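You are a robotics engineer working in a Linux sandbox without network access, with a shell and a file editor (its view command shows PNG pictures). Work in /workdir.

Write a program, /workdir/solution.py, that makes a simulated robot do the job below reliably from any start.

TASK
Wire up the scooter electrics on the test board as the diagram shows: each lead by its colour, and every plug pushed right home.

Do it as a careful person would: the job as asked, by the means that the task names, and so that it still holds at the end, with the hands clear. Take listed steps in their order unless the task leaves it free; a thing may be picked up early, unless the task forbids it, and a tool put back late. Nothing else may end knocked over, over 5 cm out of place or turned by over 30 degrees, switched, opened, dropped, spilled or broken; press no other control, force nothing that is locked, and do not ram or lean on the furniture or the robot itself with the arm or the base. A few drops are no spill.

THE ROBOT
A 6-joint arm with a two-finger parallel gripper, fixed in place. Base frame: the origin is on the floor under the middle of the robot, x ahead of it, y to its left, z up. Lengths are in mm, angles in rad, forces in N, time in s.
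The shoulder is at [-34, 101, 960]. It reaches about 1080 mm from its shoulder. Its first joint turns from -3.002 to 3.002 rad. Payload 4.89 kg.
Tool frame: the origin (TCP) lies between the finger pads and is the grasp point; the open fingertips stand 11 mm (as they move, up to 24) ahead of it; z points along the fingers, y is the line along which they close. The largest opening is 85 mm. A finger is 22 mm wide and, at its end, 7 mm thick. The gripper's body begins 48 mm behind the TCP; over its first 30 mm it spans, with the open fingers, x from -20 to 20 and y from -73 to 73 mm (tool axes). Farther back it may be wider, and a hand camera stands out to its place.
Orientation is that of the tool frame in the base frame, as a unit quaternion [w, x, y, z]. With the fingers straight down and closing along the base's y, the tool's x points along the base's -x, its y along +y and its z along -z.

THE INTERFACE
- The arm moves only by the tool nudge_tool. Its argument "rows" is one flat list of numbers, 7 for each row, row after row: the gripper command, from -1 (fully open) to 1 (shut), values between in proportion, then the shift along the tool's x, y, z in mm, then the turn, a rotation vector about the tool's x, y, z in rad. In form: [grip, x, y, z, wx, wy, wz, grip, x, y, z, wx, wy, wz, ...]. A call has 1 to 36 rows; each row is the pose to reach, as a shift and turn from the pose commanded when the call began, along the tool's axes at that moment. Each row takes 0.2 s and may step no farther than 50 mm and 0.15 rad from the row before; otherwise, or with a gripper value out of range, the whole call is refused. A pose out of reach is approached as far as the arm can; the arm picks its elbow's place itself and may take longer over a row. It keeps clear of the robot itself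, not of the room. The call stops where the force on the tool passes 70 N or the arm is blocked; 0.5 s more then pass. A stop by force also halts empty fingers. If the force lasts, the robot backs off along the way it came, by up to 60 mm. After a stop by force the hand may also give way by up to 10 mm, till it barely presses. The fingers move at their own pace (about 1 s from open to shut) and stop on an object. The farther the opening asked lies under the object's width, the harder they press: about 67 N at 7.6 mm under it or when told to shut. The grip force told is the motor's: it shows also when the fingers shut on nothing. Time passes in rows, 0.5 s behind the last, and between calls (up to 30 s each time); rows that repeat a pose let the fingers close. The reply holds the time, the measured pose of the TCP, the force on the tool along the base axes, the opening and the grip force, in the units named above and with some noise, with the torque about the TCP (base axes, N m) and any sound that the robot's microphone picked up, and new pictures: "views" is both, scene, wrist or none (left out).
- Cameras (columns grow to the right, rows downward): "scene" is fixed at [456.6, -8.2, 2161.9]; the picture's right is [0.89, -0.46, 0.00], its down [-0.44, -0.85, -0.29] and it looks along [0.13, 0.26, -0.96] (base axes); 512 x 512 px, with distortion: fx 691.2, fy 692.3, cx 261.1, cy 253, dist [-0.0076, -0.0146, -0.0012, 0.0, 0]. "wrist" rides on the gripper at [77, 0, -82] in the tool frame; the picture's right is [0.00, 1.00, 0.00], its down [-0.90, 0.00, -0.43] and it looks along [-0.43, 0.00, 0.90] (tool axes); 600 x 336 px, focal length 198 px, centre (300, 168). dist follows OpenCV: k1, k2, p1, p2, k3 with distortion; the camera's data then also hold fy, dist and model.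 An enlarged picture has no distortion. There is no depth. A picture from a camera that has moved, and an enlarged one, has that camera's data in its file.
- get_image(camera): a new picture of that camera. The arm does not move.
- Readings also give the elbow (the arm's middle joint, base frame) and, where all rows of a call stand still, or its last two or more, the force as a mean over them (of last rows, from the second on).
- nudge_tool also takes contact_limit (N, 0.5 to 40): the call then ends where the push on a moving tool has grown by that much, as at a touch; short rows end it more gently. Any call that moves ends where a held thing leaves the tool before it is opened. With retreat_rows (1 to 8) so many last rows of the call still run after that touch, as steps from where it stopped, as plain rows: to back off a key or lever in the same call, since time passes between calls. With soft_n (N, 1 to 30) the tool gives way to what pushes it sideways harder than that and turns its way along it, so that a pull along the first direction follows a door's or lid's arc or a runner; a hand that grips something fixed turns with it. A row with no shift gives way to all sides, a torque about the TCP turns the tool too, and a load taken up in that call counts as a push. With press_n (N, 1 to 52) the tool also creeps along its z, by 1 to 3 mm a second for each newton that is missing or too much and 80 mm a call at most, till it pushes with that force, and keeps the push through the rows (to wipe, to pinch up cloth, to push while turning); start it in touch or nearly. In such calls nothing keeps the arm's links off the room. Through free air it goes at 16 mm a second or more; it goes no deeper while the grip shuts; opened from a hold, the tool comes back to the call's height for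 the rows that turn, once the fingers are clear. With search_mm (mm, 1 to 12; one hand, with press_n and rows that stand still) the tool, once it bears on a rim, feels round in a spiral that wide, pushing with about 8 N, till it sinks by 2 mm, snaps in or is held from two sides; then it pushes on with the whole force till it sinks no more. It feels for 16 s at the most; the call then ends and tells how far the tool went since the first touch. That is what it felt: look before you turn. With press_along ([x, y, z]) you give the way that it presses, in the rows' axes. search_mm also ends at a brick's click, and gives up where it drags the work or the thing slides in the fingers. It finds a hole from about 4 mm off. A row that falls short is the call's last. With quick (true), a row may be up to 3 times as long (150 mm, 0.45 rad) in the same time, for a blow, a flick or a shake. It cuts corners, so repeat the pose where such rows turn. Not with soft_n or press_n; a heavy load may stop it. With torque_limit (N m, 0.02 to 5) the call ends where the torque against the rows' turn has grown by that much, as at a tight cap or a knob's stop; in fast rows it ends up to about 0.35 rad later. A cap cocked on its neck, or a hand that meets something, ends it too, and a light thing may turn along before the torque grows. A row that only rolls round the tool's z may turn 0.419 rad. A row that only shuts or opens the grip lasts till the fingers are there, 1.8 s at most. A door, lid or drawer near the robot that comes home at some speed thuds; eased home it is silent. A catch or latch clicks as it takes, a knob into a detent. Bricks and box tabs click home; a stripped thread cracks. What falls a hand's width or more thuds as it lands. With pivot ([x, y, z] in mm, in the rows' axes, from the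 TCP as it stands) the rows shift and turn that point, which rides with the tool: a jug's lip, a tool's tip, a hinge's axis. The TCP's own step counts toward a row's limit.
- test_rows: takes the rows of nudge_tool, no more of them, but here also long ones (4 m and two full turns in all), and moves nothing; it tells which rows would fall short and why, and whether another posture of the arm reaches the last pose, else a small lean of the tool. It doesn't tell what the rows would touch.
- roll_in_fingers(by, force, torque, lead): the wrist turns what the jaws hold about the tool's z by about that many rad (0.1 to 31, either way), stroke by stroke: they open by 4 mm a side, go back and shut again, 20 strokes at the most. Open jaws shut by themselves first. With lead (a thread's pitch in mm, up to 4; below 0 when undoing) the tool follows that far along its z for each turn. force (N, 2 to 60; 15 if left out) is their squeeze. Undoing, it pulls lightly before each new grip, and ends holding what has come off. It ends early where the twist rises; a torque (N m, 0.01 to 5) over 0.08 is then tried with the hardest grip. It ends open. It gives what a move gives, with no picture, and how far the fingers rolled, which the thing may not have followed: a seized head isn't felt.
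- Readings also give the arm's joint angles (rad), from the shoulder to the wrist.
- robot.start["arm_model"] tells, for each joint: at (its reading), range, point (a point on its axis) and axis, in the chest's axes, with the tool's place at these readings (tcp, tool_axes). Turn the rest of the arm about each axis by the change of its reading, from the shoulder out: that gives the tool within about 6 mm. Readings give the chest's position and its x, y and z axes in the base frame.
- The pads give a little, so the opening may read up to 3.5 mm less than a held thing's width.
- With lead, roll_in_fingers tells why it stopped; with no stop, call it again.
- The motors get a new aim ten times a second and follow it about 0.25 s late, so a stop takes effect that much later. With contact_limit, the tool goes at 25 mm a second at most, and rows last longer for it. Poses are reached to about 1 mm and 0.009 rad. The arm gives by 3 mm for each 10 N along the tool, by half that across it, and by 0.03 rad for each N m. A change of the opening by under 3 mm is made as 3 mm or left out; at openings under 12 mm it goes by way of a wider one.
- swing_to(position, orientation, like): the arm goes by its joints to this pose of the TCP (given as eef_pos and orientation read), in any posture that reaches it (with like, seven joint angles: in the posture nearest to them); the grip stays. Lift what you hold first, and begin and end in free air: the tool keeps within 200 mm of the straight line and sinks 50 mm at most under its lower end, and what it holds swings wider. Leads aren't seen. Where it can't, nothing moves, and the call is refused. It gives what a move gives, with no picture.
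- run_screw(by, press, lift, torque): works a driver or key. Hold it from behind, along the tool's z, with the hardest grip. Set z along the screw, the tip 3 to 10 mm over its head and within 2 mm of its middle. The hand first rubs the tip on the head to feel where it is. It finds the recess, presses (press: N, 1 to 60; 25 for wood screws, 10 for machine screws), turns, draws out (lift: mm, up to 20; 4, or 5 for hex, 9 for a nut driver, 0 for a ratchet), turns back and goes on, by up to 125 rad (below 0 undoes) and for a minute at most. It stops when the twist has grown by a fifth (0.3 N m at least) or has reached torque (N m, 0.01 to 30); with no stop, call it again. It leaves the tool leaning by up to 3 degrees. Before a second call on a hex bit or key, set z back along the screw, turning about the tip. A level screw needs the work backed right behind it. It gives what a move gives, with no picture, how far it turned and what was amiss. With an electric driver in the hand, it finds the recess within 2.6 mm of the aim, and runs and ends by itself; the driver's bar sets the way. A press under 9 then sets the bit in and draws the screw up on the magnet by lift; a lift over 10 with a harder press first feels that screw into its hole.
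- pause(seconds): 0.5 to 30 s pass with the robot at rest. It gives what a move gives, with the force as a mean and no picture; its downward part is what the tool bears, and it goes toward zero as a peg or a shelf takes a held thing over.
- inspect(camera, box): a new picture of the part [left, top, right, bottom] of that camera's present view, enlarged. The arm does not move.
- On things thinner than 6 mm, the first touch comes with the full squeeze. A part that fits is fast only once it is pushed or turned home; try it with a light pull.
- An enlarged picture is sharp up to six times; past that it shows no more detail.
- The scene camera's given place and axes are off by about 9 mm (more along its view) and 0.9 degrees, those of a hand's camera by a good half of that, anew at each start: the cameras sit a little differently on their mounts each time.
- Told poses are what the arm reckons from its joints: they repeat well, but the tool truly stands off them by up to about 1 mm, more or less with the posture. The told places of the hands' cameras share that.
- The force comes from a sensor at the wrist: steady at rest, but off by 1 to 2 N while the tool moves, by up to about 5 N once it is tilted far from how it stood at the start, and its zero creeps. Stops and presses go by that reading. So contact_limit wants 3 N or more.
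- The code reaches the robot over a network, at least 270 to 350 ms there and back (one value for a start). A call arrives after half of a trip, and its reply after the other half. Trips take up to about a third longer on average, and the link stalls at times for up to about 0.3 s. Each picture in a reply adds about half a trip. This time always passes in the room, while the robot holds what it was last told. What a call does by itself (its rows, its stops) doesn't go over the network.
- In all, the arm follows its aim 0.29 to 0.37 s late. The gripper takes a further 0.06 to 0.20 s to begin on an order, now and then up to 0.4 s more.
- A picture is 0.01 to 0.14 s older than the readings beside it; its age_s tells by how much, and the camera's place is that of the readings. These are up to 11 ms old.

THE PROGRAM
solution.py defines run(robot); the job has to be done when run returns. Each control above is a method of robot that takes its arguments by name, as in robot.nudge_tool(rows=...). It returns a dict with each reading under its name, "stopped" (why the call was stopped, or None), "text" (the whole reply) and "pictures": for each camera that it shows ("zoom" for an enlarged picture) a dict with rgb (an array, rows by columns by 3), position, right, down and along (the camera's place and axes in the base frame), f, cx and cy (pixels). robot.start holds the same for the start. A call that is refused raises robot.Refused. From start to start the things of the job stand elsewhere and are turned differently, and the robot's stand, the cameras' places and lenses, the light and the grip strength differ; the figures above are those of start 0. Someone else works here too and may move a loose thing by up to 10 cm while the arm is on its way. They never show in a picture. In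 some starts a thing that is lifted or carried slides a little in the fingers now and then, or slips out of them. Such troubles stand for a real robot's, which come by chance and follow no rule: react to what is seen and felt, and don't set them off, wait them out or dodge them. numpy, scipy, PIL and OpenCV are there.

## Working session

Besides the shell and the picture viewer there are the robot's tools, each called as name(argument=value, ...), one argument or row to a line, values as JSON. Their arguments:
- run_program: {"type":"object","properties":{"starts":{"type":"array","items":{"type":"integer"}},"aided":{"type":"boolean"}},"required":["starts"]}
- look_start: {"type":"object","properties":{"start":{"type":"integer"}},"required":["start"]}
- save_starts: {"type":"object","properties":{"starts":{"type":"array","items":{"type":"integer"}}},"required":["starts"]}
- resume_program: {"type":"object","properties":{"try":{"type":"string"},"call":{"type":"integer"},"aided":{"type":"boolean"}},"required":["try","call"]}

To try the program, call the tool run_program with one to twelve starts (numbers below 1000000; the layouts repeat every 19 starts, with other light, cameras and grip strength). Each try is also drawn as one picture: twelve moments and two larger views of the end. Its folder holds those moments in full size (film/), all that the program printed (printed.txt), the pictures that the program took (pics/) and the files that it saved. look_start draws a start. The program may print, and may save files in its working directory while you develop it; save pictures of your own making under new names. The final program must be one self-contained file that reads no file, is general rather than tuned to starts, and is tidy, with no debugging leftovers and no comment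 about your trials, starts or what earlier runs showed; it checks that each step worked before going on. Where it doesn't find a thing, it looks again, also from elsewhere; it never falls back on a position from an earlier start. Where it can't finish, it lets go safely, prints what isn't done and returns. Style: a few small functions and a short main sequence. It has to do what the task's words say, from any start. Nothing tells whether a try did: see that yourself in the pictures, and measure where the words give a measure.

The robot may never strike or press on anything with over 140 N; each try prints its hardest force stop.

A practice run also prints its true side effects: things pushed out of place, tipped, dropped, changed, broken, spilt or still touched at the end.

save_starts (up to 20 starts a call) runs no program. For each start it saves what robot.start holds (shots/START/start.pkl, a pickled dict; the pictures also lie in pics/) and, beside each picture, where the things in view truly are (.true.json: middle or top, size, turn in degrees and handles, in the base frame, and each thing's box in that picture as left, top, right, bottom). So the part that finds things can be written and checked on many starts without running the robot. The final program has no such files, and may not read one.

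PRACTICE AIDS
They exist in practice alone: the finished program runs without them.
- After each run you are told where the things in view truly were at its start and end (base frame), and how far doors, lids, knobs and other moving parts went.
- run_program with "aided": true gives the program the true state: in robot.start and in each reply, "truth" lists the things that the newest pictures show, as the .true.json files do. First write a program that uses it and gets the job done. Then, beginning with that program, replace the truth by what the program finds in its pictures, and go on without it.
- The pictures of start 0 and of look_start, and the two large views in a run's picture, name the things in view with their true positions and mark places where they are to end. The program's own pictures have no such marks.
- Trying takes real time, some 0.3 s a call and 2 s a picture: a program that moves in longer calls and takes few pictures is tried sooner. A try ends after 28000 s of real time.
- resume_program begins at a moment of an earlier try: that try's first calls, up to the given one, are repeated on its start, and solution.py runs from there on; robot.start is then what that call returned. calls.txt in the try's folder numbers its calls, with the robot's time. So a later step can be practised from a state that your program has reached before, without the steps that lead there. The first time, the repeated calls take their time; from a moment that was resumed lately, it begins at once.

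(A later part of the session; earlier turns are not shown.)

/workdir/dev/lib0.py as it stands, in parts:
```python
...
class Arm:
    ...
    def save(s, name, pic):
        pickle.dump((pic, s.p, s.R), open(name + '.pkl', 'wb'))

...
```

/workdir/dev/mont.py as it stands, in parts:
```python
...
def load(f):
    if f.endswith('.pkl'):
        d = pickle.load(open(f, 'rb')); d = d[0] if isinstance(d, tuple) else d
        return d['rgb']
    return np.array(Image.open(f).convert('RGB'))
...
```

```bash
cd /workdir; mkdir -p src; cat > src/a_base.py <<'EOF'
"""Wires the scooter test board as its diagram shows.

Lengths are in mm, angles in rad, forces in N. A place at the board is given as
(along, depth, height): along the row of sockets from the first one, in from the
units' faces (negative in front of them), and up from the table.
"""
from collections import namedtuple

import cv2
import numpy as np
from scipy import ndimage
from scipy.optimize import least_squares
from scipy.spatial.transform import Rotation

UP = np.array([0.0, 0.0, 1.0])
HUES = {"red": 3, "yellow": 54, "green": 135, "blue": 218, "purple": 275}
COLOURS = [*HUES, "white"]

# The test board.
SOCKETS = np.array([0, 95, 145, 240, 290, 340, 430, 480, 530, 580, 660, 735.0])
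SOCKET_HEIGHT, SOCKET_RADIUS = 42.0, 3.25
STATOR, SWITCH, UNIT_HEIGHT = 290.0, 660.0, 72.0
BENCH_HEIGHT = 740.0  # only for the first rough look; the survey measures it

# A plug, measured from its middle: the grip's radius, its face and the pin's tip.
PLUG_RADIUS, PLUG_FACE, PLUG_TIP = 6.5, 14.0, 24.0

# The hand.
FINGER_LENGTH, FINGER_HALF_WIDTH = 23.7, 11.0
CAMERA = np.array([77.0, 0.0, -82.0])
LEAN = 0.2
OPEN, AJAR, SHUT = 85.0, 25.0, 0.0


class Failed(Exception):
    """A step did not work."""


# ---------------------------------------------------------------- geometry

def unit(v):
    return v / np.linalg.norm(v, axis=-1, keepdims=True)


def wrap(angle):
    return (angle + np.pi) % (2 * np.pi) - np.pi


def direction(heading, tilt=0.0):
    return np.array([np.cos(heading) * np.cos(tilt), np.sin(heading) * np.cos(tilt), np.sin(tilt)])


def tool_axes(heading, lean):
    """Fingers down and leaning towards the heading, the camera behind them."""
    x, z = -direction(heading, lean), direction(heading, lean - np.pi / 2)
    return np.column_stack([x, np.cross(z, x), z])


class Frame:
    """An upright frame whose second axis points along a heading."""

    def __init__(self, origin, heading):
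        self.origin, self.heading = np.asarray(origin, float), heading
        self.axes = np.array([direction(heading - np.pi / 2), direction(heading), UP])

    def at(self, along, depth, height=0.0):
        return self.origin + np.stack(np.broadcast_arrays(along, depth, height), -1) @ self.axes

    def local(self, point):
        return (point - self.origin) @ self.axes.T

    def grid(self, half_width, half_depth, step):
        return self.at(*np.meshgrid(np.arange(-half_width, half_width + 1e-6, step),
                                    np.arange(-half_depth, half_depth + 1e-6, step)))


class View:
    """A picture with its camera, corrected by the error of the camera's mount."""

    def __init__(self, picture, mount=np.zeros(6), grey=1.0):
        told = np.column_stack([picture["right"], picture["down"], picture["along"]])
        self.picture, self.grey = picture, grey
        self.eye = picture["position"] + told @ mount[:3]
        self.axes = told @ Rotation.from_rotvec(mount[3:]).as_matrix()

    def project(self, points):
        picture, q = self.picture, (points - self.eye) @ self.axes
        xy = q[..., :2] / np.maximum(q[..., 2:], 1.0)
        if "dist" in picture:
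            r2 = np.minimum((xy ** 2).sum(-1, keepdims=True), 1.0)
            xy = xy * (1 + r2 * (picture["dist"][0] + r2 * picture["dist"][1]))
        return xy * picture["f"] + [picture["cx"] - 0.5, picture["cy"] - 0.5]

    def sample(self, image, points, outside=0.0):
        pixels = self.project(points).astype(np.float32)
        return cv2.remap(image, pixels, None, cv2.INTER_LINEAR, borderValue=(outside,) * 3)

    def rgb(self):
        """The picture in units of the table's grey."""
        return (self.picture["rgb"] / self.grey).astype(np.float32)

    def tint(self, colour):
        """How strongly each pixel shows a colour."""
        hue, saturation, value = cv2.split(cv2.cvtColor(self.rgb(), cv2.COLOR_RGB2HSV))
        if colour == "white":
            return value * np.clip(1 - 2 * saturation, 0, 1)
        off = (hue - HUES[colour] + 180) % 360 - 180
        return value * saturation * np.exp(-(off / 16) ** 2)


def find_edges(view, image, points, normals, reach):
    """Where the image falls most steeply along each normal: offsets and heights of the steps."""
    steps = np.linspace(-reach, reach, 41)
    profiles = view.sample(image, points[:, None] + steps[:, None] * normals[:, None])
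    pixel = np.linalg.norm(points[0] - view.eye) / view.picture["f"]
    width = max(pixel / (steps[1] - steps[0]), 1.0)
    fall = -ndimage.gaussian_filter1d(profiles, width, axis=1, order=1, mode="nearest")
    return steps[fall.argmax(1)], 2.5 * width * fall.max(1)


# ---------------------------------------------------------------- the hand

class Hand:
    """The robot's hand with its camera."""

    def __init__(self, robot):
        self.robot, self.gap = robot, OPEN
        self.mount, self.grey = np.zeros(6), 1.0
        self.shoulder = np.array(robot.start["arm_model"]["point"][0])
        self._read(robot.start)

    def _read(self, reply):
        w, x, y, z = reply["orientation"]
        self.reply = reply
        self.position = np.array(reply["eef_pos"])
        self.axes = Rotation.from_quat([x, y, z, w]).as_matrix()
        self.heading = np.arctan2(-self.axes[0, 1], self.axes[1, 1])
        self.lean = np.arctan2(-self.axes[2, 0], -self.axes[2, 2])

    def _row(self, position, axes):
        shift = (position - self.position) @ self.axes
        turn = Rotation.from_matrix(self.axes.T @ axes).as_rotvec()
        return [float(v) for v in (1 - 2 * self.gap / OPEN, *shift, *turn)]

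    def wrist_angle(self, position, heading):
        """About how far the wrist stands from the middle of its range."""
        x, y, _ = position - self.shoulder
        return wrap(heading - np.arctan2(y, x) + 0.2)

    def reaches(self, position, heading, lean):
        """Whether the arm gets there with a little to spare."""
        beyond = position + 15 * unit((position - self.shoulder) * [1, 1, 0])
        reply = self.robot.test_rows(rows=self._row(beyond, tool_axes(heading, lean)))
        return "fall short" not in reply["text"]

    def move(self, position, heading=None, lean=None, step=45.0, limit=None):
        """Goes straight to a pose; False if a touch or the arm's reach ended the move early."""
        heading = self.heading if heading is None else heading
        lean = self.lean if lean is None else lean
        turn = wrap(heading - self.heading)
        wrist_turn = self.wrist_angle(position, heading) - self.wrist_angle(self.position, self.heading)
        turn += 2 * np.pi * round((wrist_turn - turn) / (2 * np.pi))
        count = 1 + int(max(np.linalg.norm(position - self.position) / step,
                            np.hypot(turn, lean - self.lean) / 0.13))
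        poses = [(self.position + k * (position - self.position),
                  tool_axes(self.heading + k * turn, self.lean + k * (lean - self.lean)))
                 for k in np.arange(1, count + 1) / count]
        options = {} if limit is None else {"contact_limit": limit}
        per_call = 36 if abs(turn) < 2.5 else 18
        for first in range(0, count, per_call):
            rows = [v for pose in poses[first:first + per_call] for v in self._row(*pose)]
            self._read(self.robot.nudge_tool(rows=rows, **options))
            if self.reply["stopped"]:
                return False
        return True

    def grip(self, gap):
        """Drives the fingers to an opening and returns the opening that they reach."""
        self.gap = gap
        self._read(self.robot.nudge_tool(rows=self._row(self.position, self.axes) * 2))
        return self.reply["finger_gap"]

    def look(self, point, zoom):
        """An enlarged picture from the hand's camera, with a point as near its middle as may be."""
        start = self.robot.start["pictures"]["wrist"]
        size = np.array(start["rgb"].shape[1::-1], float)
        x, y, z = (point - self.position) @ self.axes - CAMERA
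        slant = np.arctan2(-x, z) - 0.445
        middle = size / 2 + start["f"] * np.array([y / np.hypot(x, z) / np.cos(slant), np.tan(slant)])
        corner = np.clip(middle - size / zoom / 2, 0, size - size / zoom)
        box = [int(round(v)) for v in (*corner, *(corner + size / zoom))]
        return View(self.robot.inspect(camera="wrist", box=box)["pictures"]["zoom"], self.mount, self.grey)

    def aim(self, point, heading, lean, distance, slant):
        """Brings the camera to see a point from a distance, a slant ahead of the fingers' line."""
        axes = tool_axes(heading, lean)
        eye = point - distance * direction(heading, lean + slant - np.pi / 2)
        return self.move(eye - axes @ CAMERA, heading, lean)

EOF
cat > src/b_board.py <<'EOF'

# ---------------------------------------------------------------- the board

def spot_board(picture):
    """The board's rough frame from the ignition box, the switch and the stator's windings."""
    view = View(picture, grey=np.median(picture["rgb"].reshape(-1, 3), 0))
    top = BENCH_HEIGHT + UNIT_HEIGHT + 5
    middle = view.eye + view.axes[:, 2] * (top - view.eye[2]) / view.axes[2, 2]
    grid = Frame(middle, 0.0).grid(900, 900, 3.0)
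    hue, saturation, value = cv2.split(cv2.cvtColor(view.sample(view.rgb(), grid), cv2.COLOR_RGB2HSV))

    def patch(hues, size, where=True):
        mask = (hue > hues[0]) & (hue < hues[1]) & (saturation > 0.55) & (value > 0.35) & where
        density = cv2.GaussianBlur(mask.astype(np.float32), (0, 0), size / 6)
        peak = grid[np.unravel_index(density.argmax(), density.shape)]
        near = mask & (np.linalg.norm(grid - peak, axis=-1) < size)
        if near.sum() < 25:
            raise Failed("the board is not in view")
        return grid[near].mean(0)

    ignition = patch((215, 245), 120)
    away = np.linalg.norm(grid - ignition, axis=-1)
    switch = patch((43, 68), 45, (away > 90) & (away < 220))
    stator = patch((12, 32), 40, np.linalg.norm(grid - (2.4 * ignition - 1.4 * switch), axis=-1) < 90)
    if abs(np.linalg.norm(switch - stator) - (SWITCH - STATOR)) > 25:
        raise Failed("the board is partly hidden")
    x, y, _ = switch - stator
    heading = np.arctan2(x, -y)
    centre = Frame((stator + switch) / 2, heading)
    return Frame(centre.at(-(STATOR + SWITCH) / 2, -30, BENCH_HEIGHT - top), heading)


def spot_sockets(view, board, along, half_width, half_height, step=0.25):
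    """Middles of the dark discs with a bright rim on the units' faces, around a place on the row."""
    grid = board.at(*np.broadcast_arrays(along + np.arange(-half_width, half_width, step), 0.0,
                                         SOCKET_HEIGHT + np.arange(-half_height, half_height, step)[:, None]))
    image = np.log(cv2.GaussianBlur(view.picture["rgb"].mean(2, dtype=np.float32), (0, 0), 0.5) + 15)
    face = view.sample(image, grid, outside=np.log(15))
    inner = cv2.dilate(cv2.blur(face, (5, 5)), cv2.getStructuringElement(cv2.MORPH_ELLIPSE, (11, 11)))
    angles = np.linspace(0, 2 * np.pi, 16, endpoint=False)
    ring = np.column_stack([np.sin(angles), np.cos(angles)])
    rim = np.min([np.max([np.roll(face, np.round(radius / step * way).astype(int), (0, 1))
                          for radius in (3.2, 3.5, 3.8, 4.1)], 0) for way in ring], 0)
    score = cv2.blur(rim - inner, (3, 3))
    normals = ring @ board.axes[[2, 0]]
    found = []
    for centre in grid[(score > 0.1) & (score == ndimage.maximum_filter(score, 25))]:
        for _ in range(3):
            offsets, _ = find_edges(view, -image, centre + SOCKET_RADIUS * normals, normals, 1.0)
            centre = centre + 2 * offsets @ normals / len(normals)
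        if offsets.std() < 0.25 and abs(offsets.mean()) < 0.6:
            found.append(centre)
    return np.reshape(found, (-1, 3))


def fit_board(sightings, board, mount):
    """The board's frame and the camera's mount that best explain (picture, socket, pixel) sightings."""
    def errors(x):
        frame = Frame(x[:3], x[3])
        misses = [View(picture, x[4:]).project(frame.at(SOCKETS[socket], 0, SOCKET_HEIGHT)) - pixel
                  for picture, socket, pixel in sightings]
        return np.concatenate([*misses, x[4:] / [10, 10, 20, 0.02, 0.02, 0.02]])

    fit = least_squares(errors, [*board.origin, board.heading, *mount], loss="soft_l1", x_scale="jac")
    misses = np.linalg.norm(fit.fun[:-6].reshape(-1, 2), axis=1)
    return Frame(fit.x[:3], fit.x[3]), fit.x[4:], misses


def name_sockets(spots, board):
    """Numbers the (view, point) spots that lie as the sockets do, up to one common shift."""
    places = board.local(np.reshape([point for _, point in spots], (-1, 3)))
    shifts = places[:, None] - np.column_stack([SOCKETS, 0 * SOCKETS, 0 * SOCKETS + SOCKET_HEIGHT])
    guesses = shifts[np.abs(shifts[..., 0]) < 45]
    if not len(guesses):
        raise Failed("no socket is in view")
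    agree = max((np.linalg.norm(shifts - guess, axis=-1) < 8 for guess in guesses), key=np.sum)
    return [(spots[k][0].picture, socket, spots[k][0].project(spots[k][1]))
            for k, socket in np.argwhere(agree)]


def survey(hand, board):
    """Measures the board and the camera's mount from the sockets, seen from afar and then from near."""
    spots = []
    for along in (120, 390, 630):
        target = board.at(along, 0, SOCKET_HEIGHT)
        hand.aim(target, board.heading, 0.55, 230, 0.5)
        view = hand.look(target, 2)
        spots += [(view, point) for point in spot_sockets(view, board, along, 165, 30)]
    sightings = name_sockets(spots, board)
    if len({socket for _, socket, _ in sightings}) < 7:
        raise Failed("too few sockets are in view")
    board, hand.mount, _ = fit_board(sightings, board, hand.mount)
    for along, turn, lean in ((680, -0.4, 0.3), (520, 0.6, 0.55), (400, -0.6, 0.15),
                              (230, 0.6, 0.15), (120, -0.6, 0.55), (60, 0.0, 0.2)):
        target = board.at(along, 0, SOCKET_HEIGHT)
        hand.aim(target, board.heading + turn, lean, 200, 0.58)
        view = hand.look(target, 2.5)
        for point in spot_sockets(view, board, along, 130, 14):
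            socket = np.abs(SOCKETS - board.local(point)[0]).argmin()
            if np.linalg.norm(point - board.at(SOCKETS[socket], 0, SOCKET_HEIGHT)) < 9:
                sightings.append((view.picture, socket, view.project(point)))
        board, hand.mount, misses = fit_board(sightings, board, hand.mount)
    print("survey", len(sightings), board.origin.round(1), round(board.heading, 4), hand.mount.round(3), misses.round(1))
    if (misses < 1.5).sum() < 18:
        raise Failed("the sockets are not where they should be")
    return board

EOF
cat > dev/t4.py <<'EOF'
exec(open('src/a_base.py').read());exec(open('src/b_board.py').read())
import pickle,time
for i in range(39):
    p=pickle.load(open(f'shots/{i}/start.pkl','rb'))['pictures']['scene']
    t=time.time()
    try: b=spot_board(p); print(i,i%19,b.origin.round(0),round(np.degrees(b.heading),1),round(time.time()-t,2))
    except Failed as e: print(i,i%19,e)
EOF
python3 dev/t4.py | sort -k2,2n
```

```text
0 0 [486. 675. 740.] 39.8 0.19
19 0 [445. 696. 740.] 40.1 0.13
38 0 the board is not in view
1 1 the board is not in view
20 1 the board is not in view
2 2 the board is not in view
21 2 the board is not in view
22 3 the board is not in view
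3 3 the board is not in view
23 4 [517. 615. 740.] 40.3 0.14
4 4 the board is not in view
24 5 the board is not in view
5 5 the board is not in view
25 6 [389. 707. 740.] 40.4 0.15
6 6 the board is not in view
26 7 the board is not in view
7 7 the board is not in view
27 8 the board is not in view
8 8 the board is not in view
28 9 the board is not in view
9 9 the board is not in view
10 10 the board is not in view
29 10 the board is not in view
11 11 the board is not in view
30 11 the board is not in view
12 12 the board is not in view
31 12 the board is not in view
13 13 [515. 716. 740.] 39.4 0.13
32 13 the board is not in view
14 14 the board is not in view
33 14 the board is not in view
15 15 the board is not in view
34 15 the board is not in view
16 16 [426. 648. 740.] 42.4 0.13
35 16 the board is not in view
17 17 the board is not in view
36 17 [488. 666. 740.] 42.2 0.15
18 18 the board is not in view
37 18 the board is not in view
```

```bash
cd /workdir; cat > dev/t5.py <<'EOF'
exec(open('src/a_base.py').read());exec(open('src/b_board.py').read())
import pickle
from PIL import Image
B=pickle.load(open('tmp/boards.pkl','rb'))
rows=[]
for i in (0,1,2,10,16,29):
    p=pickle.load(open(f'shots/{i}/start.pkl','rb'))['pictures']['scene']
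    v=View(p,grey=np.median(p['rgb'].reshape(-1,3),0)); print(v.grey)
    o,h=B[i%19]; F=Frame(np.r_[o,817],np.pi/4); g=Frame(F.at(400,0),np.pi/4).grid(450,100,1.5)
    im=v.sample(v.rgb(),g); H,S,V=cv2.split(cv2.cvtColor(im,cv2.COLOR_RGB2HSV))
    m=np.dstack([(H>a)&(H<b)&(S>.55)&(V>.35) for a,b in ((12,32),(43,68),(215,245))])
    rows.append(np.hstack([np.clip(im*120,0,255),m*255,np.dstack([S*255]*3)]).astype(np.uint8)[::-1])
Image.fromarray(np.vstack(rows)).save('tmp/a.png')
EOF
python3 dev/t5.py
```

```text
[96. 95. 90.]
[128. 122. 113.]
[144. 131. 122.]
[172. 156. 143.]
[107. 110. 111.]
[121. 113. 104.]
```

View /workdir/tmp/a.png

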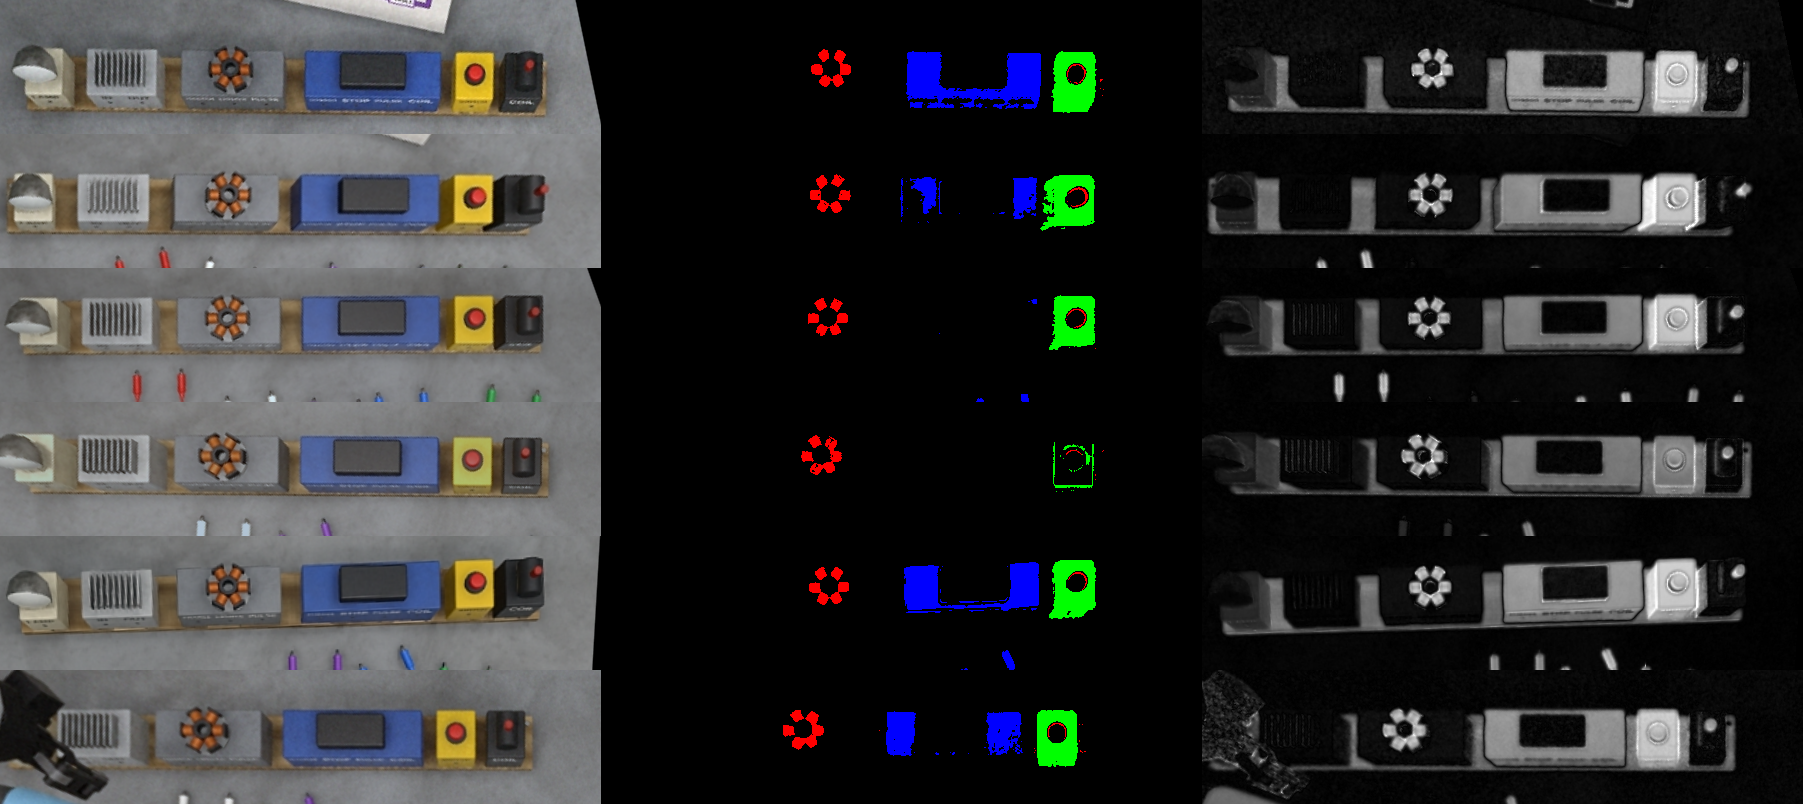

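```bash
cd /workdir; python3 - <<'EOF'
import re
s=open('src/a_base.py').read()
s=s.replace('''        """The picture in units of the table's grey."""
        return (self.picture["rgb"] / self.grey).astype(np.float32)''','''        """The picture in units of the table's grey, with burnt-out parts kept neutral."""
        return np.minimum(self.picture["rgb"] / self.grey, 255 / np.max(self.grey)).astype(np.float32)''')
s=s.replace("STATOR, SWITCH, UNIT_HEIGHT = 290.0, 660.0, 72.0","STATOR, SWITCH, KNOB_DEPTH, KNOB_HEIGHT = 290.0, 660.0, 30.0, 90.0  # windings and button")
open('src/a_base.py','w').write(s)
s=open('src/b_board.py').read()
s=s.replace("top = BENCH_HEIGHT + UNIT_HEIGHT + 5","top = BENCH_HEIGHT + KNOB_HEIGHT")
s=s.replace("grid(900, 900, 3.0)","grid(900, 900, 2.5)")
s=s.replace('''    def patch(hues, size, where=True):
        mask = (hue > hues[0]) & (hue < hues[1]) & (saturation > 0.55) & (value > 0.35) & where
        density = cv2.GaussianBlur(mask.astype(np.float32), (0, 0), size / 6)''','''    def patch(middle_hue, least_saturation, size, where=True):
        mask = (np.abs((hue - middle_hue + 180) % 360 - 180) < 12) & (saturation > least_saturation)
        mask &= (value > 0.35) & where
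        density = cv2.GaussianBlur(mask.astype(np.float32), (0, 0), size / 6)''')
s=s.replace("near.sum() < 25","near.sum() < 12")
s=s.replace('''    ignition = patch((215, 245), 120)
    away = np.linalg.norm(grid - ignition, axis=-1)
    switch = patch((43, 68), 45, (away > 90) & (away < 220))
    stator = patch((12, 32), 40, np.linalg.norm(grid - (2.4 * ignition - 1.4 * switch), axis=-1) < 90)
''','''    def around(point, radius):
        return np.linalg.norm(grid - point, axis=-1) < radius

    ignition = patch(226, 0.38, 130)
    box = patch(55, 0.5, 45, around(ignition, 220))
    switch = patch(0, 0.45, 20, around(box, 35))
    stator = patch(20, 0.5, 45, around(2.4 * ignition - 1.4 * box, 110))
''')
s=s.replace("-(STATOR + SWITCH) / 2, -30, BENCH_HEIGHT - top)","-(STATOR + SWITCH) / 2, -KNOB_DEPTH, -KNOB_HEIGHT)")
open('src/b_board.py','w').write(s)
EOF
python3 dev/t4.py | sort -k2,2n
```

```text
0 0 [471. 657. 740.] 43.5 0.3
19 0 [443. 670. 740.] 42.9 0.28
38 0 [437. 678. 740.] 44.7 0.26
1 1 [493. 507. 740.] 44.2 0.27
20 1 [494. 498. 740.] 43.2 0.27
2 2 [514. 568. 740.] 44.9 0.26
21 2 [534. 584. 740.] 43.8 0.24
22 3 [450. 460. 740.] 43.9 0.26
3 3 [456. 449. 740.] 45.1 0.25
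23 4 [491. 598. 740.] 44.8 0.28
4 4 [520. 642. 740.] 43.8 0.26
24 5 [476. 515. 740.] 44.2 0.29
5 5 [489. 532. 740.] 44.7 0.26
25 6 [382. 682. 740.] 43.7 0.25
6 6 [391. 665. 740.] 45.4 0.25
26 7 [395. 662. 740.] 44.7 0.26
7 7 [357. 675. 740.] 44.9 0.28
27 8 [527. 595. 740.] 44.3 0.29
8 8 [509. 600. 740.] 45.1 0.27
28 9 [501. 713. 740.] 43.2 0.27
9 9 [508. 707. 740.] 45.2 0.26
10 10 [321. 586. 740.] 44.4 0.25
29 10 [296. 600. 740.] 44.4 0.26
11 11 [422. 583. 740.] 43.7 0.26
30 11 [405. 561. 740.] 45.3 0.25
12 12 [395. 637. 740.] 45.2 0.25
31 12 [418. 622. 740.] 44.3 0.26
13 13 [494. 700. 740.] 43.5 0.27
32 13 [488. 724. 740.] 44.3 0.27
14 14 [396. 577. 740.] 44.1 0.26
33 14 [399. 547. 740.] 45.0 0.24
15 15 [418. 578. 740.] 44.6 0.28
34 15 [432. 570. 740.] 43.3 0.26
16 16 [421. 619. 740.] 46.0 0.25
35 16 [405. 639. 740.] 44.4 0.27
17 17 [494. 630. 740.] 44.4 0.25
36 17 [484. 646. 740.] 44.9 0.29
18 18 [491. 635. 740.] 44.4 0.27
37 18 [502. 643. 740.] 44.0 0.26
```

```bash
cd /workdir; python3 - <<'EOF'
s=open('src/a_base.py').read()
s=s.replace('''        return value * saturation * np.exp(-(off / 16) ** 2)
''','''        return value * saturation * np.exp(-(off / 16) ** 2)

    def mask(self, colour):
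        """1 where a lead of that colour shows against the table, else 0."""
        tint = self.tint(colour)
        if colour != "white":
            return np.clip(tint / 0.2 - 0.6, 0, 1)
        level = np.where(tint < 0.5, 100, np.minimum(100 * tint, 255)).astype(np.uint8)
        table = cv2.medianBlur(level, int(self.picture["f"] / 4) | 1) / np.float32(100)
        return np.clip((tint / table - 1.1) / 0.12, 0, 1)
''')
s=s.replace('''    def reaches(self, position, heading, lean):
        """Whether the arm gets there with a little to spare."""
        beyond = position + 15 * unit((position - self.shoulder) * [1, 1, 0])
        reply = self.robot.test_rows(rows=self._row(beyond, tool_axes(heading, lean)))
        return "fall short" not in reply["text"]
''','''    def reaches(self, position, heading, lean):
        """Whether the arm gets there with its elbow still bent and its wrist in range."""
        x, y, z = position - WRIST_BACK * tool_axes(heading, lean)[:, 2] - self.shoulder
        out = np.sqrt(max(x * x + y * y - WRIST_ASIDE ** 2, 0)) - WRIST_OUT
        return np.hypot(out, z) < ARM_SPAN and abs(self.wrist_angle(position, heading)) < 2.8
''')
s=s.replace('''self.shoulder = np.array(robot.start["arm_model"]["point"][0])''','''self.shoulder = np.add(robot.start["chest position"], robot.start["arm_model"]["point"][0])''')
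s=s.replace('''# The hand.
''','''# The arm and the hand.
ARM_SPAN, WRIST_OUT, WRIST_ASIDE, WRIST_BACK = 803.0, 100.0, 133.0, 242.0
''')
s=s.replace('''        self.reply = reply
''','''        self.reply = reply
        self.heard += [line for line in reply["text"].splitlines() if line.startswith("heard")]
''')
s=s.replace("self.robot, self.gap = robot, OPEN","self.robot, self.gap, self.heard = robot, OPEN, []")
open('src/a_base.py','w').write(s)
s=open('src/b_board.py').read()
i=s.index('def name_sockets')
s=s[:i]+'''def name_sockets(spots, board, most_shift):
    """Numbers the (view, point) spots that lie as the sockets do, up to one common shift."""
    places = board.local(np.reshape([point for _, point in spots], (-1, 3)))
    shifts = places[:, None] - np.column_stack([SOCKETS, 0 * SOCKETS, 0 * SOCKETS + SOCKET_HEIGHT])
    guesses = [np.zeros(3), *shifts[np.linalg.norm(shifts, axis=-1) < most_shift]]
    agree = max((np.linalg.norm(shifts - guess, axis=-1) < 9 for guess in guesses), key=np.sum)
    return [(spots[k][0].picture, socket, spots[k][0].project(spots[k][1]))
            for k, socket in np.argwhere(agree)]


def survey(hand, board):
    """Measures the board and the camera's mount from the sockets, seen from afar and then from near."""
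    def look(along, turn, lean, distance):
        target = board.at(along, 0, SOCKET_HEIGHT)
        hand.aim(target, board.heading + turn, lean, distance, 0.55)
        return hand.look(target, 2.2).picture, along

    def refit(shots, half_height, most_shift):
        views = [(View(picture, hand.mount), along) for picture, along in shots]
        spots = [(view, point) for view, along in views
                 for point in spot_sockets(view, board, along, 170, half_height)]
        sightings = name_sockets(spots, board, most_shift)
        frame, hand.mount, misses = fit_board(sightings, board, hand.mount)
        print("survey", len(spots), len(sightings), frame.origin.round(1), round(frame.heading, 4), hand.mount.round(3), misses.round(1))
        if (misses < 2).sum() < 2 * len(shots):
            raise Failed("too few sockets are in view")
        return frame

    shots = [look(along, 0, 0.55, 235) for along in (120, 390, 630)]
    board = refit(shots, 35, 70)
    board = refit(shots, 12, 0)
    shots += [look(*pose, 200) for pose in ((670, -0.4, 0.3), (520, 0.6, 0.55), (400, -0.6, 0.15),
                                            (240, 0.6, 0.15), (130, -0.6, 0.55), (60, 0, LEAN))]
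    board = refit(shots, 16, 0)
    return refit(shots, 8, 0)

'''
open('src/b_board.py','w').write(s)
EOF
cat > src/c_plug.py <<'EOF'

# ---------------------------------------------------------------- seeing plugs

Plug = namedtuple("Plug", "centre axis")


def heading_of(axis):
    return np.arctan2(axis[1], axis[0])


def plug_template(heading, step):
    """Weights that score 1.3 on a plug seen from above and far less on its cord."""
    x, y = np.meshgrid(*[np.arange(-33, 33.1, step)] * 2)
    along, aside = x * np.cos(heading) + y * np.sin(heading), np.abs(y * np.cos(heading) - x * np.sin(heading))
    parts = ((1.0, -13, 13, 0, 5), (0.3, -27, -17, 0, 2.5), (-0.4, 19, 28, 0, 6),
             (-0.5, -14, 14, 11, 15), (-0.2, -28, -20, 6.5, 10))
    areas = [(weight, (along >= a) & (along <= b) & (aside >= c) & (aside <= d)) for weight, a, b, c, d in parts]
    return sum(weight * area / area.sum() for weight, area in areas).astype(np.float32)


def spot_plugs(view, colour, board, middle, half_width, half_depth, step=1.5):
    """The plugs of a colour that lie on the table around a point, the clearest first."""
    along, depth, _ = board.local(middle)
    grid = Frame(board.at(along, depth, PLUG_RADIUS), board.heading).grid(half_width, half_depth, step)
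    mask = view.sample(view.mask(colour), grid) * (board.local(grid)[..., 1] < 0)
    turns = np.radians(np.arange(0, 360, 10))
    scores = np.array([cv2.filter2D(mask, -1, plug_template(turn, step)) for turn in turns])
    best, plugs = scores.max(0), []
    while best.max() > 0.8:
        row, column = np.unravel_index(best.argmax(), best.shape)
        turn = turns[scores[:, row, column].argmax()]
        plugs.append(Plug(grid[row, column], direction(board.heading - np.pi / 2 + turn)))
        offset = grid - plugs[-1].centre
        best[(np.abs(offset @ plugs[-1].axis) < 32) & (np.abs(np.cross(offset, plugs[-1].axis)[..., 2]) < 11)] = 0
    return plugs


def outline(view, plug, held):
    """Points on a plug's outline in a view, with outward normals. The fingers hide a held plug's sides."""
    rings = [(13.7, 6.4, angle) for angle in (8, 22, 36, 50)]
    rings += [(-14, 6.5, angle) for angle in (90, 105, 120)]
    rings += [(-21.5, 3.3, 90), (-22.5, 3.2, 90), (-23.5, 3.05, 90), (-24, 3, 110), (-24, 3, 125)]
    rings += [] if held else [(along, 6.5, 90) for along in (-12, -6, -2, 2, 6, 11)]
    along, radius, angle = np.array(rings + [(t, r, -a) for t, r, a in rings]).T[..., None]
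    cos, sin = np.cos(np.radians(angle)), np.sin(np.radians(angle))
    sight = unit(plug.centre - view.eye)
    side, slant = unit(np.cross(plug.axis, sight)), plug.axis @ sight
    top = np.copysign(1, slant) * np.cross(plug.axis, side)
    points = plug.centre + along * plug.axis + radius * (cos * top + sin * side)
    return points, unit(cos * np.cross(sight, side) + max(abs(slant), 0.05) * sin * side)


def fit_plug(views, colour, guess, slack, held=False):
    """The pose near a guess that best fits a plug's outline, and the share of the outline that it finds.

    slack says how far off the guess may well be, in x, y, z, heading and tilt."""
    def posed(x):
        return Plug(guess.centre + x[:3], direction(heading_of(guess.axis) + x[3], np.arcsin(guess.axis[2]) + x[4]))

    def errors(x, edges):
        misses = [((outline(view, posed(x), held)[0] - view.eye) * normals).sum(1) * seen
                  for view, normals, seen in edges]
        return np.concatenate([*misses, 0.2 * x / slack])

    x, tints = np.zeros(5), [view.tint(colour) for view in views]
    for reach in (4.0, 3.0, 2.0, 1.2, 0.8):
        edges = []
        for view, tint in zip(views, tints):
            points, normals = outline(view, posed(x), held)
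            offsets, heights = find_edges(view, tint, points, normals, reach)
            rays = unit(points + offsets[:, None] * normals - view.eye)
            edges.append((view, unit(normals - rays * (normals * rays).sum(1, keepdims=True)), heights > 0.08))
        fit = least_squares(errors, x, args=(edges,), loss="cauchy", f_scale=reach / 4, x_scale=slack)
        x = fit.x
    found = np.concatenate([seen for _, _, seen in edges]) & (np.abs(fit.fun[:-5]) < 0.5)
    return posed(x), found.mean()

EOF
cat > src/d_work.py <<'EOF'

# ---------------------------------------------------------------- the work

GRIP_BACK = 2.5  # the fingers' middle lies this far behind the plug's
CARRY_HEIGHT, CARRY_DEPTH, TRAVEL_HEIGHT = 58.0, -85.0, 150.0


def rise(hand, board, height=TRAVEL_HEIGHT):
    along, depth, now = board.local(hand.position)
    if now < height - 2:
        hand.move(board.at(along, depth, height))


def overview(hand, board, along, turn=0.0):
    target = board.at(along, -160)
    rise(hand, board)
    hand.aim(target, board.heading + turn, 0.1, 330, 0.2)
    return hand.look(target, 1.5)


def home(board, socket):
    return Plug(board.at(SOCKETS[socket], -PLUG_FACE, SOCKET_HEIGHT), direction(board.heading))


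def loose_plugs(view, colour, board, along, wired):
    plugs = spot_plugs(view, colour, board, board.at(along, -170), 330, 170)
    def is_wired(plug):
        return any(np.linalg.norm(np.cross(home(board, s).centre - view.eye, unit(plug.centre - view.eye))) < 12 for s in wired)
    return [plug for plug in plugs if not is_wired(plug)]


def grip_pose(board, plug, lean):
    """Where the tool stands to grip a plug low and by its middle."""
    heading = heading_of(plug.axis)
    reach = FINGER_LENGTH * np.cos(lean) + FINGER_HALF_WIDTH * abs(np.sin(lean)) - PLUG_RADIUS + 0.6
    return plug.centre - GRIP_BACK * plug.axis - reach / np.cos(lean) * tool_axes(heading, lean)[:, 2], heading, lean


def landing(views, board, plug, colour):
    """How far along the plug's line the fingers find the clearest place to come down."""
    shifts = np.arange(-52, 44.1, 4)
    t, b, z = np.meshgrid(np.arange(-15, 15.1, 1.5), np.r_[-22:-9.9:1.5, 10:22.1:1.5], np.arange(2, 41, 3.0))
    side = np.cross(UP, plug.axis)
    fingers = (t - GRIP_BACK - 0.2 * z).reshape(-1, 1) * plug.axis + b.reshape(-1, 1) * side + (z.reshape(-1, 1) - PLUG_RADIUS) * UP
    points = plug.centre + shifts[:, None, None] * direction(heading_of(plug.axis)) + fingers
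    crowd = sum(np.min([view.sample(view.mask(c), points, 0.5) for view in views], 0).mean(1) for c in COLOURS)
    print("   crowd", (100 * crowd).round(1).tolist())
    cost = crowd + 2e-4 * np.abs(shifts) + (board.local(points)[..., 1].max(1) > -9) * (shifts > 0)
    return shifts[cost.argmin()]


def pick(hand, board, colour, plug, socket):
    lean = next((lean for lean in (LEAN, 0.27, 0.34, 0.42, 0.5) if hand.reaches(*grip_pose(board, plug, lean))
                 and hand.reaches(*grip_pose(board, home(board, socket), lean))), None)
    if lean is None:
        raise Failed("out of reach")
    hand.aim(plug.centre, heading_of(plug.axis), lean, 240, 0.1)
    above = hand.look(plug.centre, 2.5)
    plugs = spot_plugs(above, colour, board, plug.centre, 45, 45, 1.0)
    if not plugs:
        raise Failed("the plug has gone")
    plug = min(plugs, key=lambda p: np.linalg.norm(p.centre - plug.centre))
    plug, share = fit_plug([above], colour, plug, [3, 3, 0.3, 0.2, 0.01])
    position, heading, _ = grip_pose(board, plug, lean)
    hand.move(position + 75 * UP - 35 * plug.axis, heading, lean)
    behind = hand.look(plug.centre - 10 * plug.axis, 2.8)
    plug, share = fit_plug([above, behind], colour, plug, [3, 3, 3, 0.2, 0.1])
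    print("  plug", board.local(plug.centre).round(1), np.degrees([wrap(heading_of(plug.axis) - board.heading), np.arcsin(plug.axis[2])]).round(1), round(share, 2), "lean", lean)
    if share < 0.5:
        raise Failed("the plug has moved")
    position, heading, _ = grip_pose(board, plug, lean)
    shift = landing([above, behind], board, plug, colour) * direction(heading)
    hand.move(position + shift + 50 * UP, heading, lean)
    ok = hand.move(position + shift, heading, lean, step=5, limit=4)
    print("  landed", ok, (shift @ direction(heading)).round(), (hand.position - position - shift).round(1))
    if np.any(shift):
        ok = hand.move(position, heading, lean, step=4, limit=5)
        print("  slid", ok, (hand.position - position).round(1))
    gap = hand.grip(SHUT)
    print("  gap", gap)
    if not 11.5 < gap < 14.2:
        raise Failed("the fingers did not shut on the plug alone")
    grip = Plug((plug.centre - hand.position) @ hand.axes, plug.axis @ hand.axes)
    if shift @ plug.axis < 0:
        hand.move(hand.position - 25 * plug.axis + 2 * UP, limit=6)
    return grip


def held(hand, grip):
    return Plug(hand.position + hand.axes @ grip.centre, hand.axes @ grip.axis)


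def carry(hand, grip, centre, heading, step=20.0, limit=6.0):
    """Brings the held plug to lie level with its middle at a point."""
    x, y, z = grip.axis
    heading, lean = heading - np.arcsin(y), np.arctan2(z, -x)
    return hand.move(centre - tool_axes(heading, lean) @ grip.centre, heading, lean, step, limit)


def check_grip(hand, colour, grip):
    if hand.reply["finger_gap"] < 11:
        raise Failed("the plug slipped out")
    plug = held(hand, grip)
    view = hand.look(plug.centre, 4.5)
    seen, share = fit_plug([view], colour, plug, [1.5, 1.5, 1.5, 0.03, 0.06], held=True)
    F = Frame(plug.centre, heading_of(plug.axis))
    print("  in hand", F.local(seen.centre).round(1), "tip", F.local(seen.centre + 24 * seen.axis).round(1), np.degrees([wrap(heading_of(seen.axis) - heading_of(plug.axis)), np.arcsin(seen.axis[2]) - np.arcsin(plug.axis[2])]).round(1), round(share, 2))
    return Plug((seen.centre - hand.position) @ hand.axes, seen.axis @ hand.axes) if share > 0.5 else grip, view


def insert(hand, board, colour, grip, socket):
    goal = home(board, socket)
    along, depth, _ = board.local(held(hand, grip).centre)
    ok = carry(hand, grip, board.at(along, min(depth, -45), CARRY_HEIGHT), heading_of(held(hand, grip).axis))
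    ok &= carry(hand, grip, board.at(SOCKETS[socket], CARRY_DEPTH, CARRY_HEIGHT), board.heading)
    ok &= carry(hand, grip, goal.centre - 22 * goal.axis, board.heading)
    print("  carried", ok, hand.reply["stopped"])
    grip, view = check_grip(hand, colour, grip)
    spots = spot_sockets(view, board, SOCKETS[socket], 9, 9)
    print("  socket", [(board.local(p) - [SOCKETS[socket], 0, SOCKET_HEIGHT]).round(1) for p in spots])
    def state(tag):
        print("  " + tag, ((held(hand, grip).centre - goal.centre) @ board.axes.T).round(1), (board.axes @ hand.reply["contact_force"]).round(1), hand.heard, hand.reply["finger_gap"])
        return (held(hand, grip).centre - goal.centre) @ goal.axis
    hand.heard.clear()
    carry(hand, grip, goal.centre - 14 * goal.axis, board.heading, 4, None)
    state("before")
    carry(hand, grip, goal.centre - 4.5 * goal.axis, board.heading, 1.5, 12)
    if state("entered") < -8:
        raise Failed("the pin missed the socket")
    hand.move(hand.position + 16 * goal.axis, step=1.5, limit=22)
    depth = state("pushed")
    push = -goal.axis @ hand.reply["contact_force"]
    if push > 2:
        hand.move(hand.position - 0.3 * push * goal.axis, step=2)
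        state("eased")
    if depth < -1.5:
        raise Failed("the plug did not go home")


def let_go(hand, board):
    hand.grip(AJAR)
    hand.move(hand.position - 25 * hand.axes[:, 2] - 2 * direction(hand.heading), step=10)
    hand.move(hand.position - 60 * hand.axes[:, 2])


WIRING = {"white": (0, 2), "yellow": (1, 4), "red": (3, 6), "blue": (5, 8), "green": (7, 10), "purple": (9, 11)}


def run(robot):
    hand = Hand(robot)
    board = survey(hand, spot_board(robot.start["pictures"]["scene"]))
    rise(hand, board)
    hand.grip(AJAR)
    last = {}
    for along in (120, 600):
        view = overview(hand, board, along)
        table = Frame(board.at(along, -100), board.heading).grid(200, 70, 4)
        hand.grey = view.grey = np.median(view.sample(view.picture["rgb"], table).reshape(-1, 3), 0)
        for colour in COLOURS:
            for plug in loose_plugs(view, colour, board, along, []):
                last[colour] = board.local(plug.centre)[0]
                print(colour, board.local(plug.centre).round(), np.degrees(wrap(heading_of(plug.axis) - board.heading)).round())
    wired = []
    for colour in ("red", "yellow", "white", "blue", "green", "purple"):
        for attempt in range(5):
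            sockets = [s for s in WIRING[colour] if s not in wired]
            if not sockets:
                break
            along = np.clip(last.get(colour, 370), 50, 680)
            view = overview(hand, board, along)
            plugs = sorted(loose_plugs(view, colour, board, along, wired)[:len(sockets)], key=lambda p: board.local(p.centre)[0])
            print(colour, sockets, [board.local(p.centre).round() for p in plugs], "t", hand.reply["t"])
            if not plugs:
                continue
            places = [board.local(p.centre)[0] for p in plugs]
            k = -1 if np.mean(SOCKETS[sockets]) > np.mean(places) else 0
            last[colour] = (np.mean(places) + np.mean(SOCKETS[sockets])) / 2
            try:
                grip = pick(hand, board, colour, plugs[k], sockets[k])
                insert(hand, board, colour, grip, sockets[k])
                wired.append(sockets[k])
            except Failed as trouble:
                print("  FAILED", trouble)
            let_go(hand, board)
    for along in (120, 600):
        overview(hand, board, along)
    print("wired", sorted(wired))
EOF
cat src/*.py > solution.py
```

```text
(no output)
```

run_program(
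  starts=[1],
)

```text
start 1: the program ran to its end; ended at 849 s after 439 calls; force stops 0; side effects: none; picture: runs/010_start1/film.png
truly, at the start (base frame, mm): yellow lead middle [347.0, 301.0, 743.0]; yellow plug middle [406.0, 380.0, 746.0], turned -58.0 degrees; yellow plug middle [444.0, 319.0, 746.0], turned -58.0 degrees; red lead middle [513.0, 255.0, 743.0]; red plug middle [533.0, 352.0, 746.0], turned -33.0 degrees; red plug middle [593.0, 313.0, 746.0], turned -33.0 degrees; white lead middle [571.0, 175.0, 743.0]; white plug middle [631.0, 253.0, 746.0], turned -59.0 degrees; white plug middle [669.0, 191.0, 746.0], turned -59.0 degrees; purple lead middle [686.0, 50.0, 743.0]; purple plug middle [708.0, 146.0, 746.0], turned -35.0 degrees; purple plug middle [768.0, 105.0, 746.0], turned -35.0 degrees; blue lead middle [782.0, -51.0, 743.0]; blue plug middle [808.0, 44.0, 746.0], turned -36.0 degrees; blue plug middle [866.0, 1.0, 746.0], turned -36.0 degrees; green lead middle [866.0, -129.0, 743.0]
truly, at the end (base frame, mm): yellow lead middle [553.0, 292.0, 766.0]; yellow plug middle [539.0, 412.0, 782.0], turned -44.0 degrees; yellow plug middle [677.0, 274.0, 782.0], turned -46.0 degrees; red lead middle [636.0, 169.0, 755.0]; red plug middle [642.0, 309.0, 782.0], turned -44.0 degrees; red plug middle [736.0, 111.0, 747.0], turned -56.0 degrees; white lead middle [478.0, 358.0, 775.0]; white plug middle [570.0, 372.0, 779.0], turned 127.0 degrees; white plug middle [472.0, 479.0, 782.0], turned -45.0 degrees; purple lead middle [868.0, 1.0, 784.0]; purple plug middle [990.0, -43.0, 782.0], turned -47.0 degrees; purple plug middle [823.0, 119.0, 746.0], turned 176.0 degrees; blue lead middle [758.0, 107.0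, 782.0]; blue plug middle [713.0, 238.0, 782.0], turned -42.0 degrees; blue plug middle [845.0, 100.0, 782.0], turned -41.0 degrees; green lead middle [831.0, 13.0, 777.0]
.,   6.])] t 712.1
  plug [399.8 -78.7   5.6] [14.2 -1.4] 0.82 lean 0.2
   crowd [0.0, 0.10000000149011612, 1.2000000476837158, 1.2999999523162842, 1.2999999523162842, 1.399999976158142, 2.0999999046325684, 2.799999952316284, 3.4000000953674316, 3.700000047683716, 3.0, 3.799999952316284, 4.300000190734863, 4.099999904632568, 3.5, 3.0999999046325684, 2.5, 2.0, 1.7000000476837158, 0.8999999761581421, 0.5, 0.5, 0.4000000059604645, 0.10000000149011612, 0.0]
  landed True 40.0 [ 0.1 -1.1  1.1]
  slid False [ 5.6 10.6  0.4]
  gap 12.9
  carried False stopped in row 5: the force on the tool changed by as much as was asked; the commanded pose now lies on the row's line, as far along as the tool got
  in hand [0.4 0.9 0.3] tip [ 0.5 24.9  0. ] [-0.3 -0.9] 0.62
  socket []
  before [  0.1 -12.5  -0.6] [-0.8 -0.1  0.1] [] 12.9
  entered [-0.3 -6.7 -1.5] [-1.6 -5.9 -1.3] [] 12.9
  pushed [-0.4 -6.1 -1.2] [-1.6 -1.4 -0.6] [] 12.9
  FAILED the plug did not go home
purple [9, 11] [array([522.,  -6.,   6.]), array([755.,  -1.,   6.])] t 765.6
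  plug [728.8 -11.8   9. ] [-12.4  12.5] 0.51 lean 0.27
   crowd [1.0, 1.0, 0.8999999761581421, 0.800000011920929, 0.800000011920929, 0.30000001192092896, 0.0, 0.10000000149011612, 0.20000000298023224, 0.30000001192092896, 0.30000001192092896, 0.30000001192092896, 0.20000000298023224, 0.20000000298023224, 0.10000000149011612, 0.10000000149011612, 0.0, 0.0, 0.0, 0.0, 0.0, 0.0, 0.0, 0.0, 0.0]
  landed False 0.0 [ 0.4 -0.5  4.5]
  gap 12.9
  carried False None
  in hand [ 0. -0. -0.] tip [ 0.  24.   0.1] [-0. -0.] 0.04
  socket []
  before [ -0.6 -14.4  -0.3] [-0.4 -0.3  0.1] [] 12.9
  entered [ 1.4 -7.6 -0.4] [ -3.1 -10.7   0.3] [] 12.9
  pushed [ 2.  -7.5 -0.7] [ -6.9 -27.    2.1] [] 12.9
  eased [-1.1 -8.  -0.9] [-0.6 -0.4 -0.3] [] 12.9
  FAILED the plug did not go home
purple [9, 11] [array([505.,  -5.,   6.]), array([ 706., -145.,    6.])] t 804.0
  plug [ 704.7 -144.7    5.9] [-86.3  -2.3] 1.0 lean 0.2
   crowd [2.5, 2.200000047683716, 1.899999976158142, 1.899999976158142, 1.5, 1.2999999523162842, 0.30000001192092896, 0.0, 0.0, 0.0, 0.0, 0.0, 0.0, 0.0, 0.0, 0.0, 0.0, 0.0, 0.0, 0.0, 0.0, 0.0, 0.0, 0.0, 0.0]
  landed True 0.0 [ 0.2 -0.1  0.4]
  gap 12.9
  carried True None
  in hand [ 0.9 -0.6 -0. ] tip [ 0.7 23.4  1.2] [0.6 2.7] 1.0
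  socket []
  before [ -0.2 -13.9   0. ] [ 0.1 -0.3 -0.4] [] 12.9
  entered [-0.4 -6.7 -0.5] [-3.2 -5.4 -1. ] [] 12.9
  pushed [-0.1 -1.4 -0.4] [-1.1  0.6 -0.7] [] 12.9
wired [0, 1, 2, 3, 4, 5, 10, 11]
```

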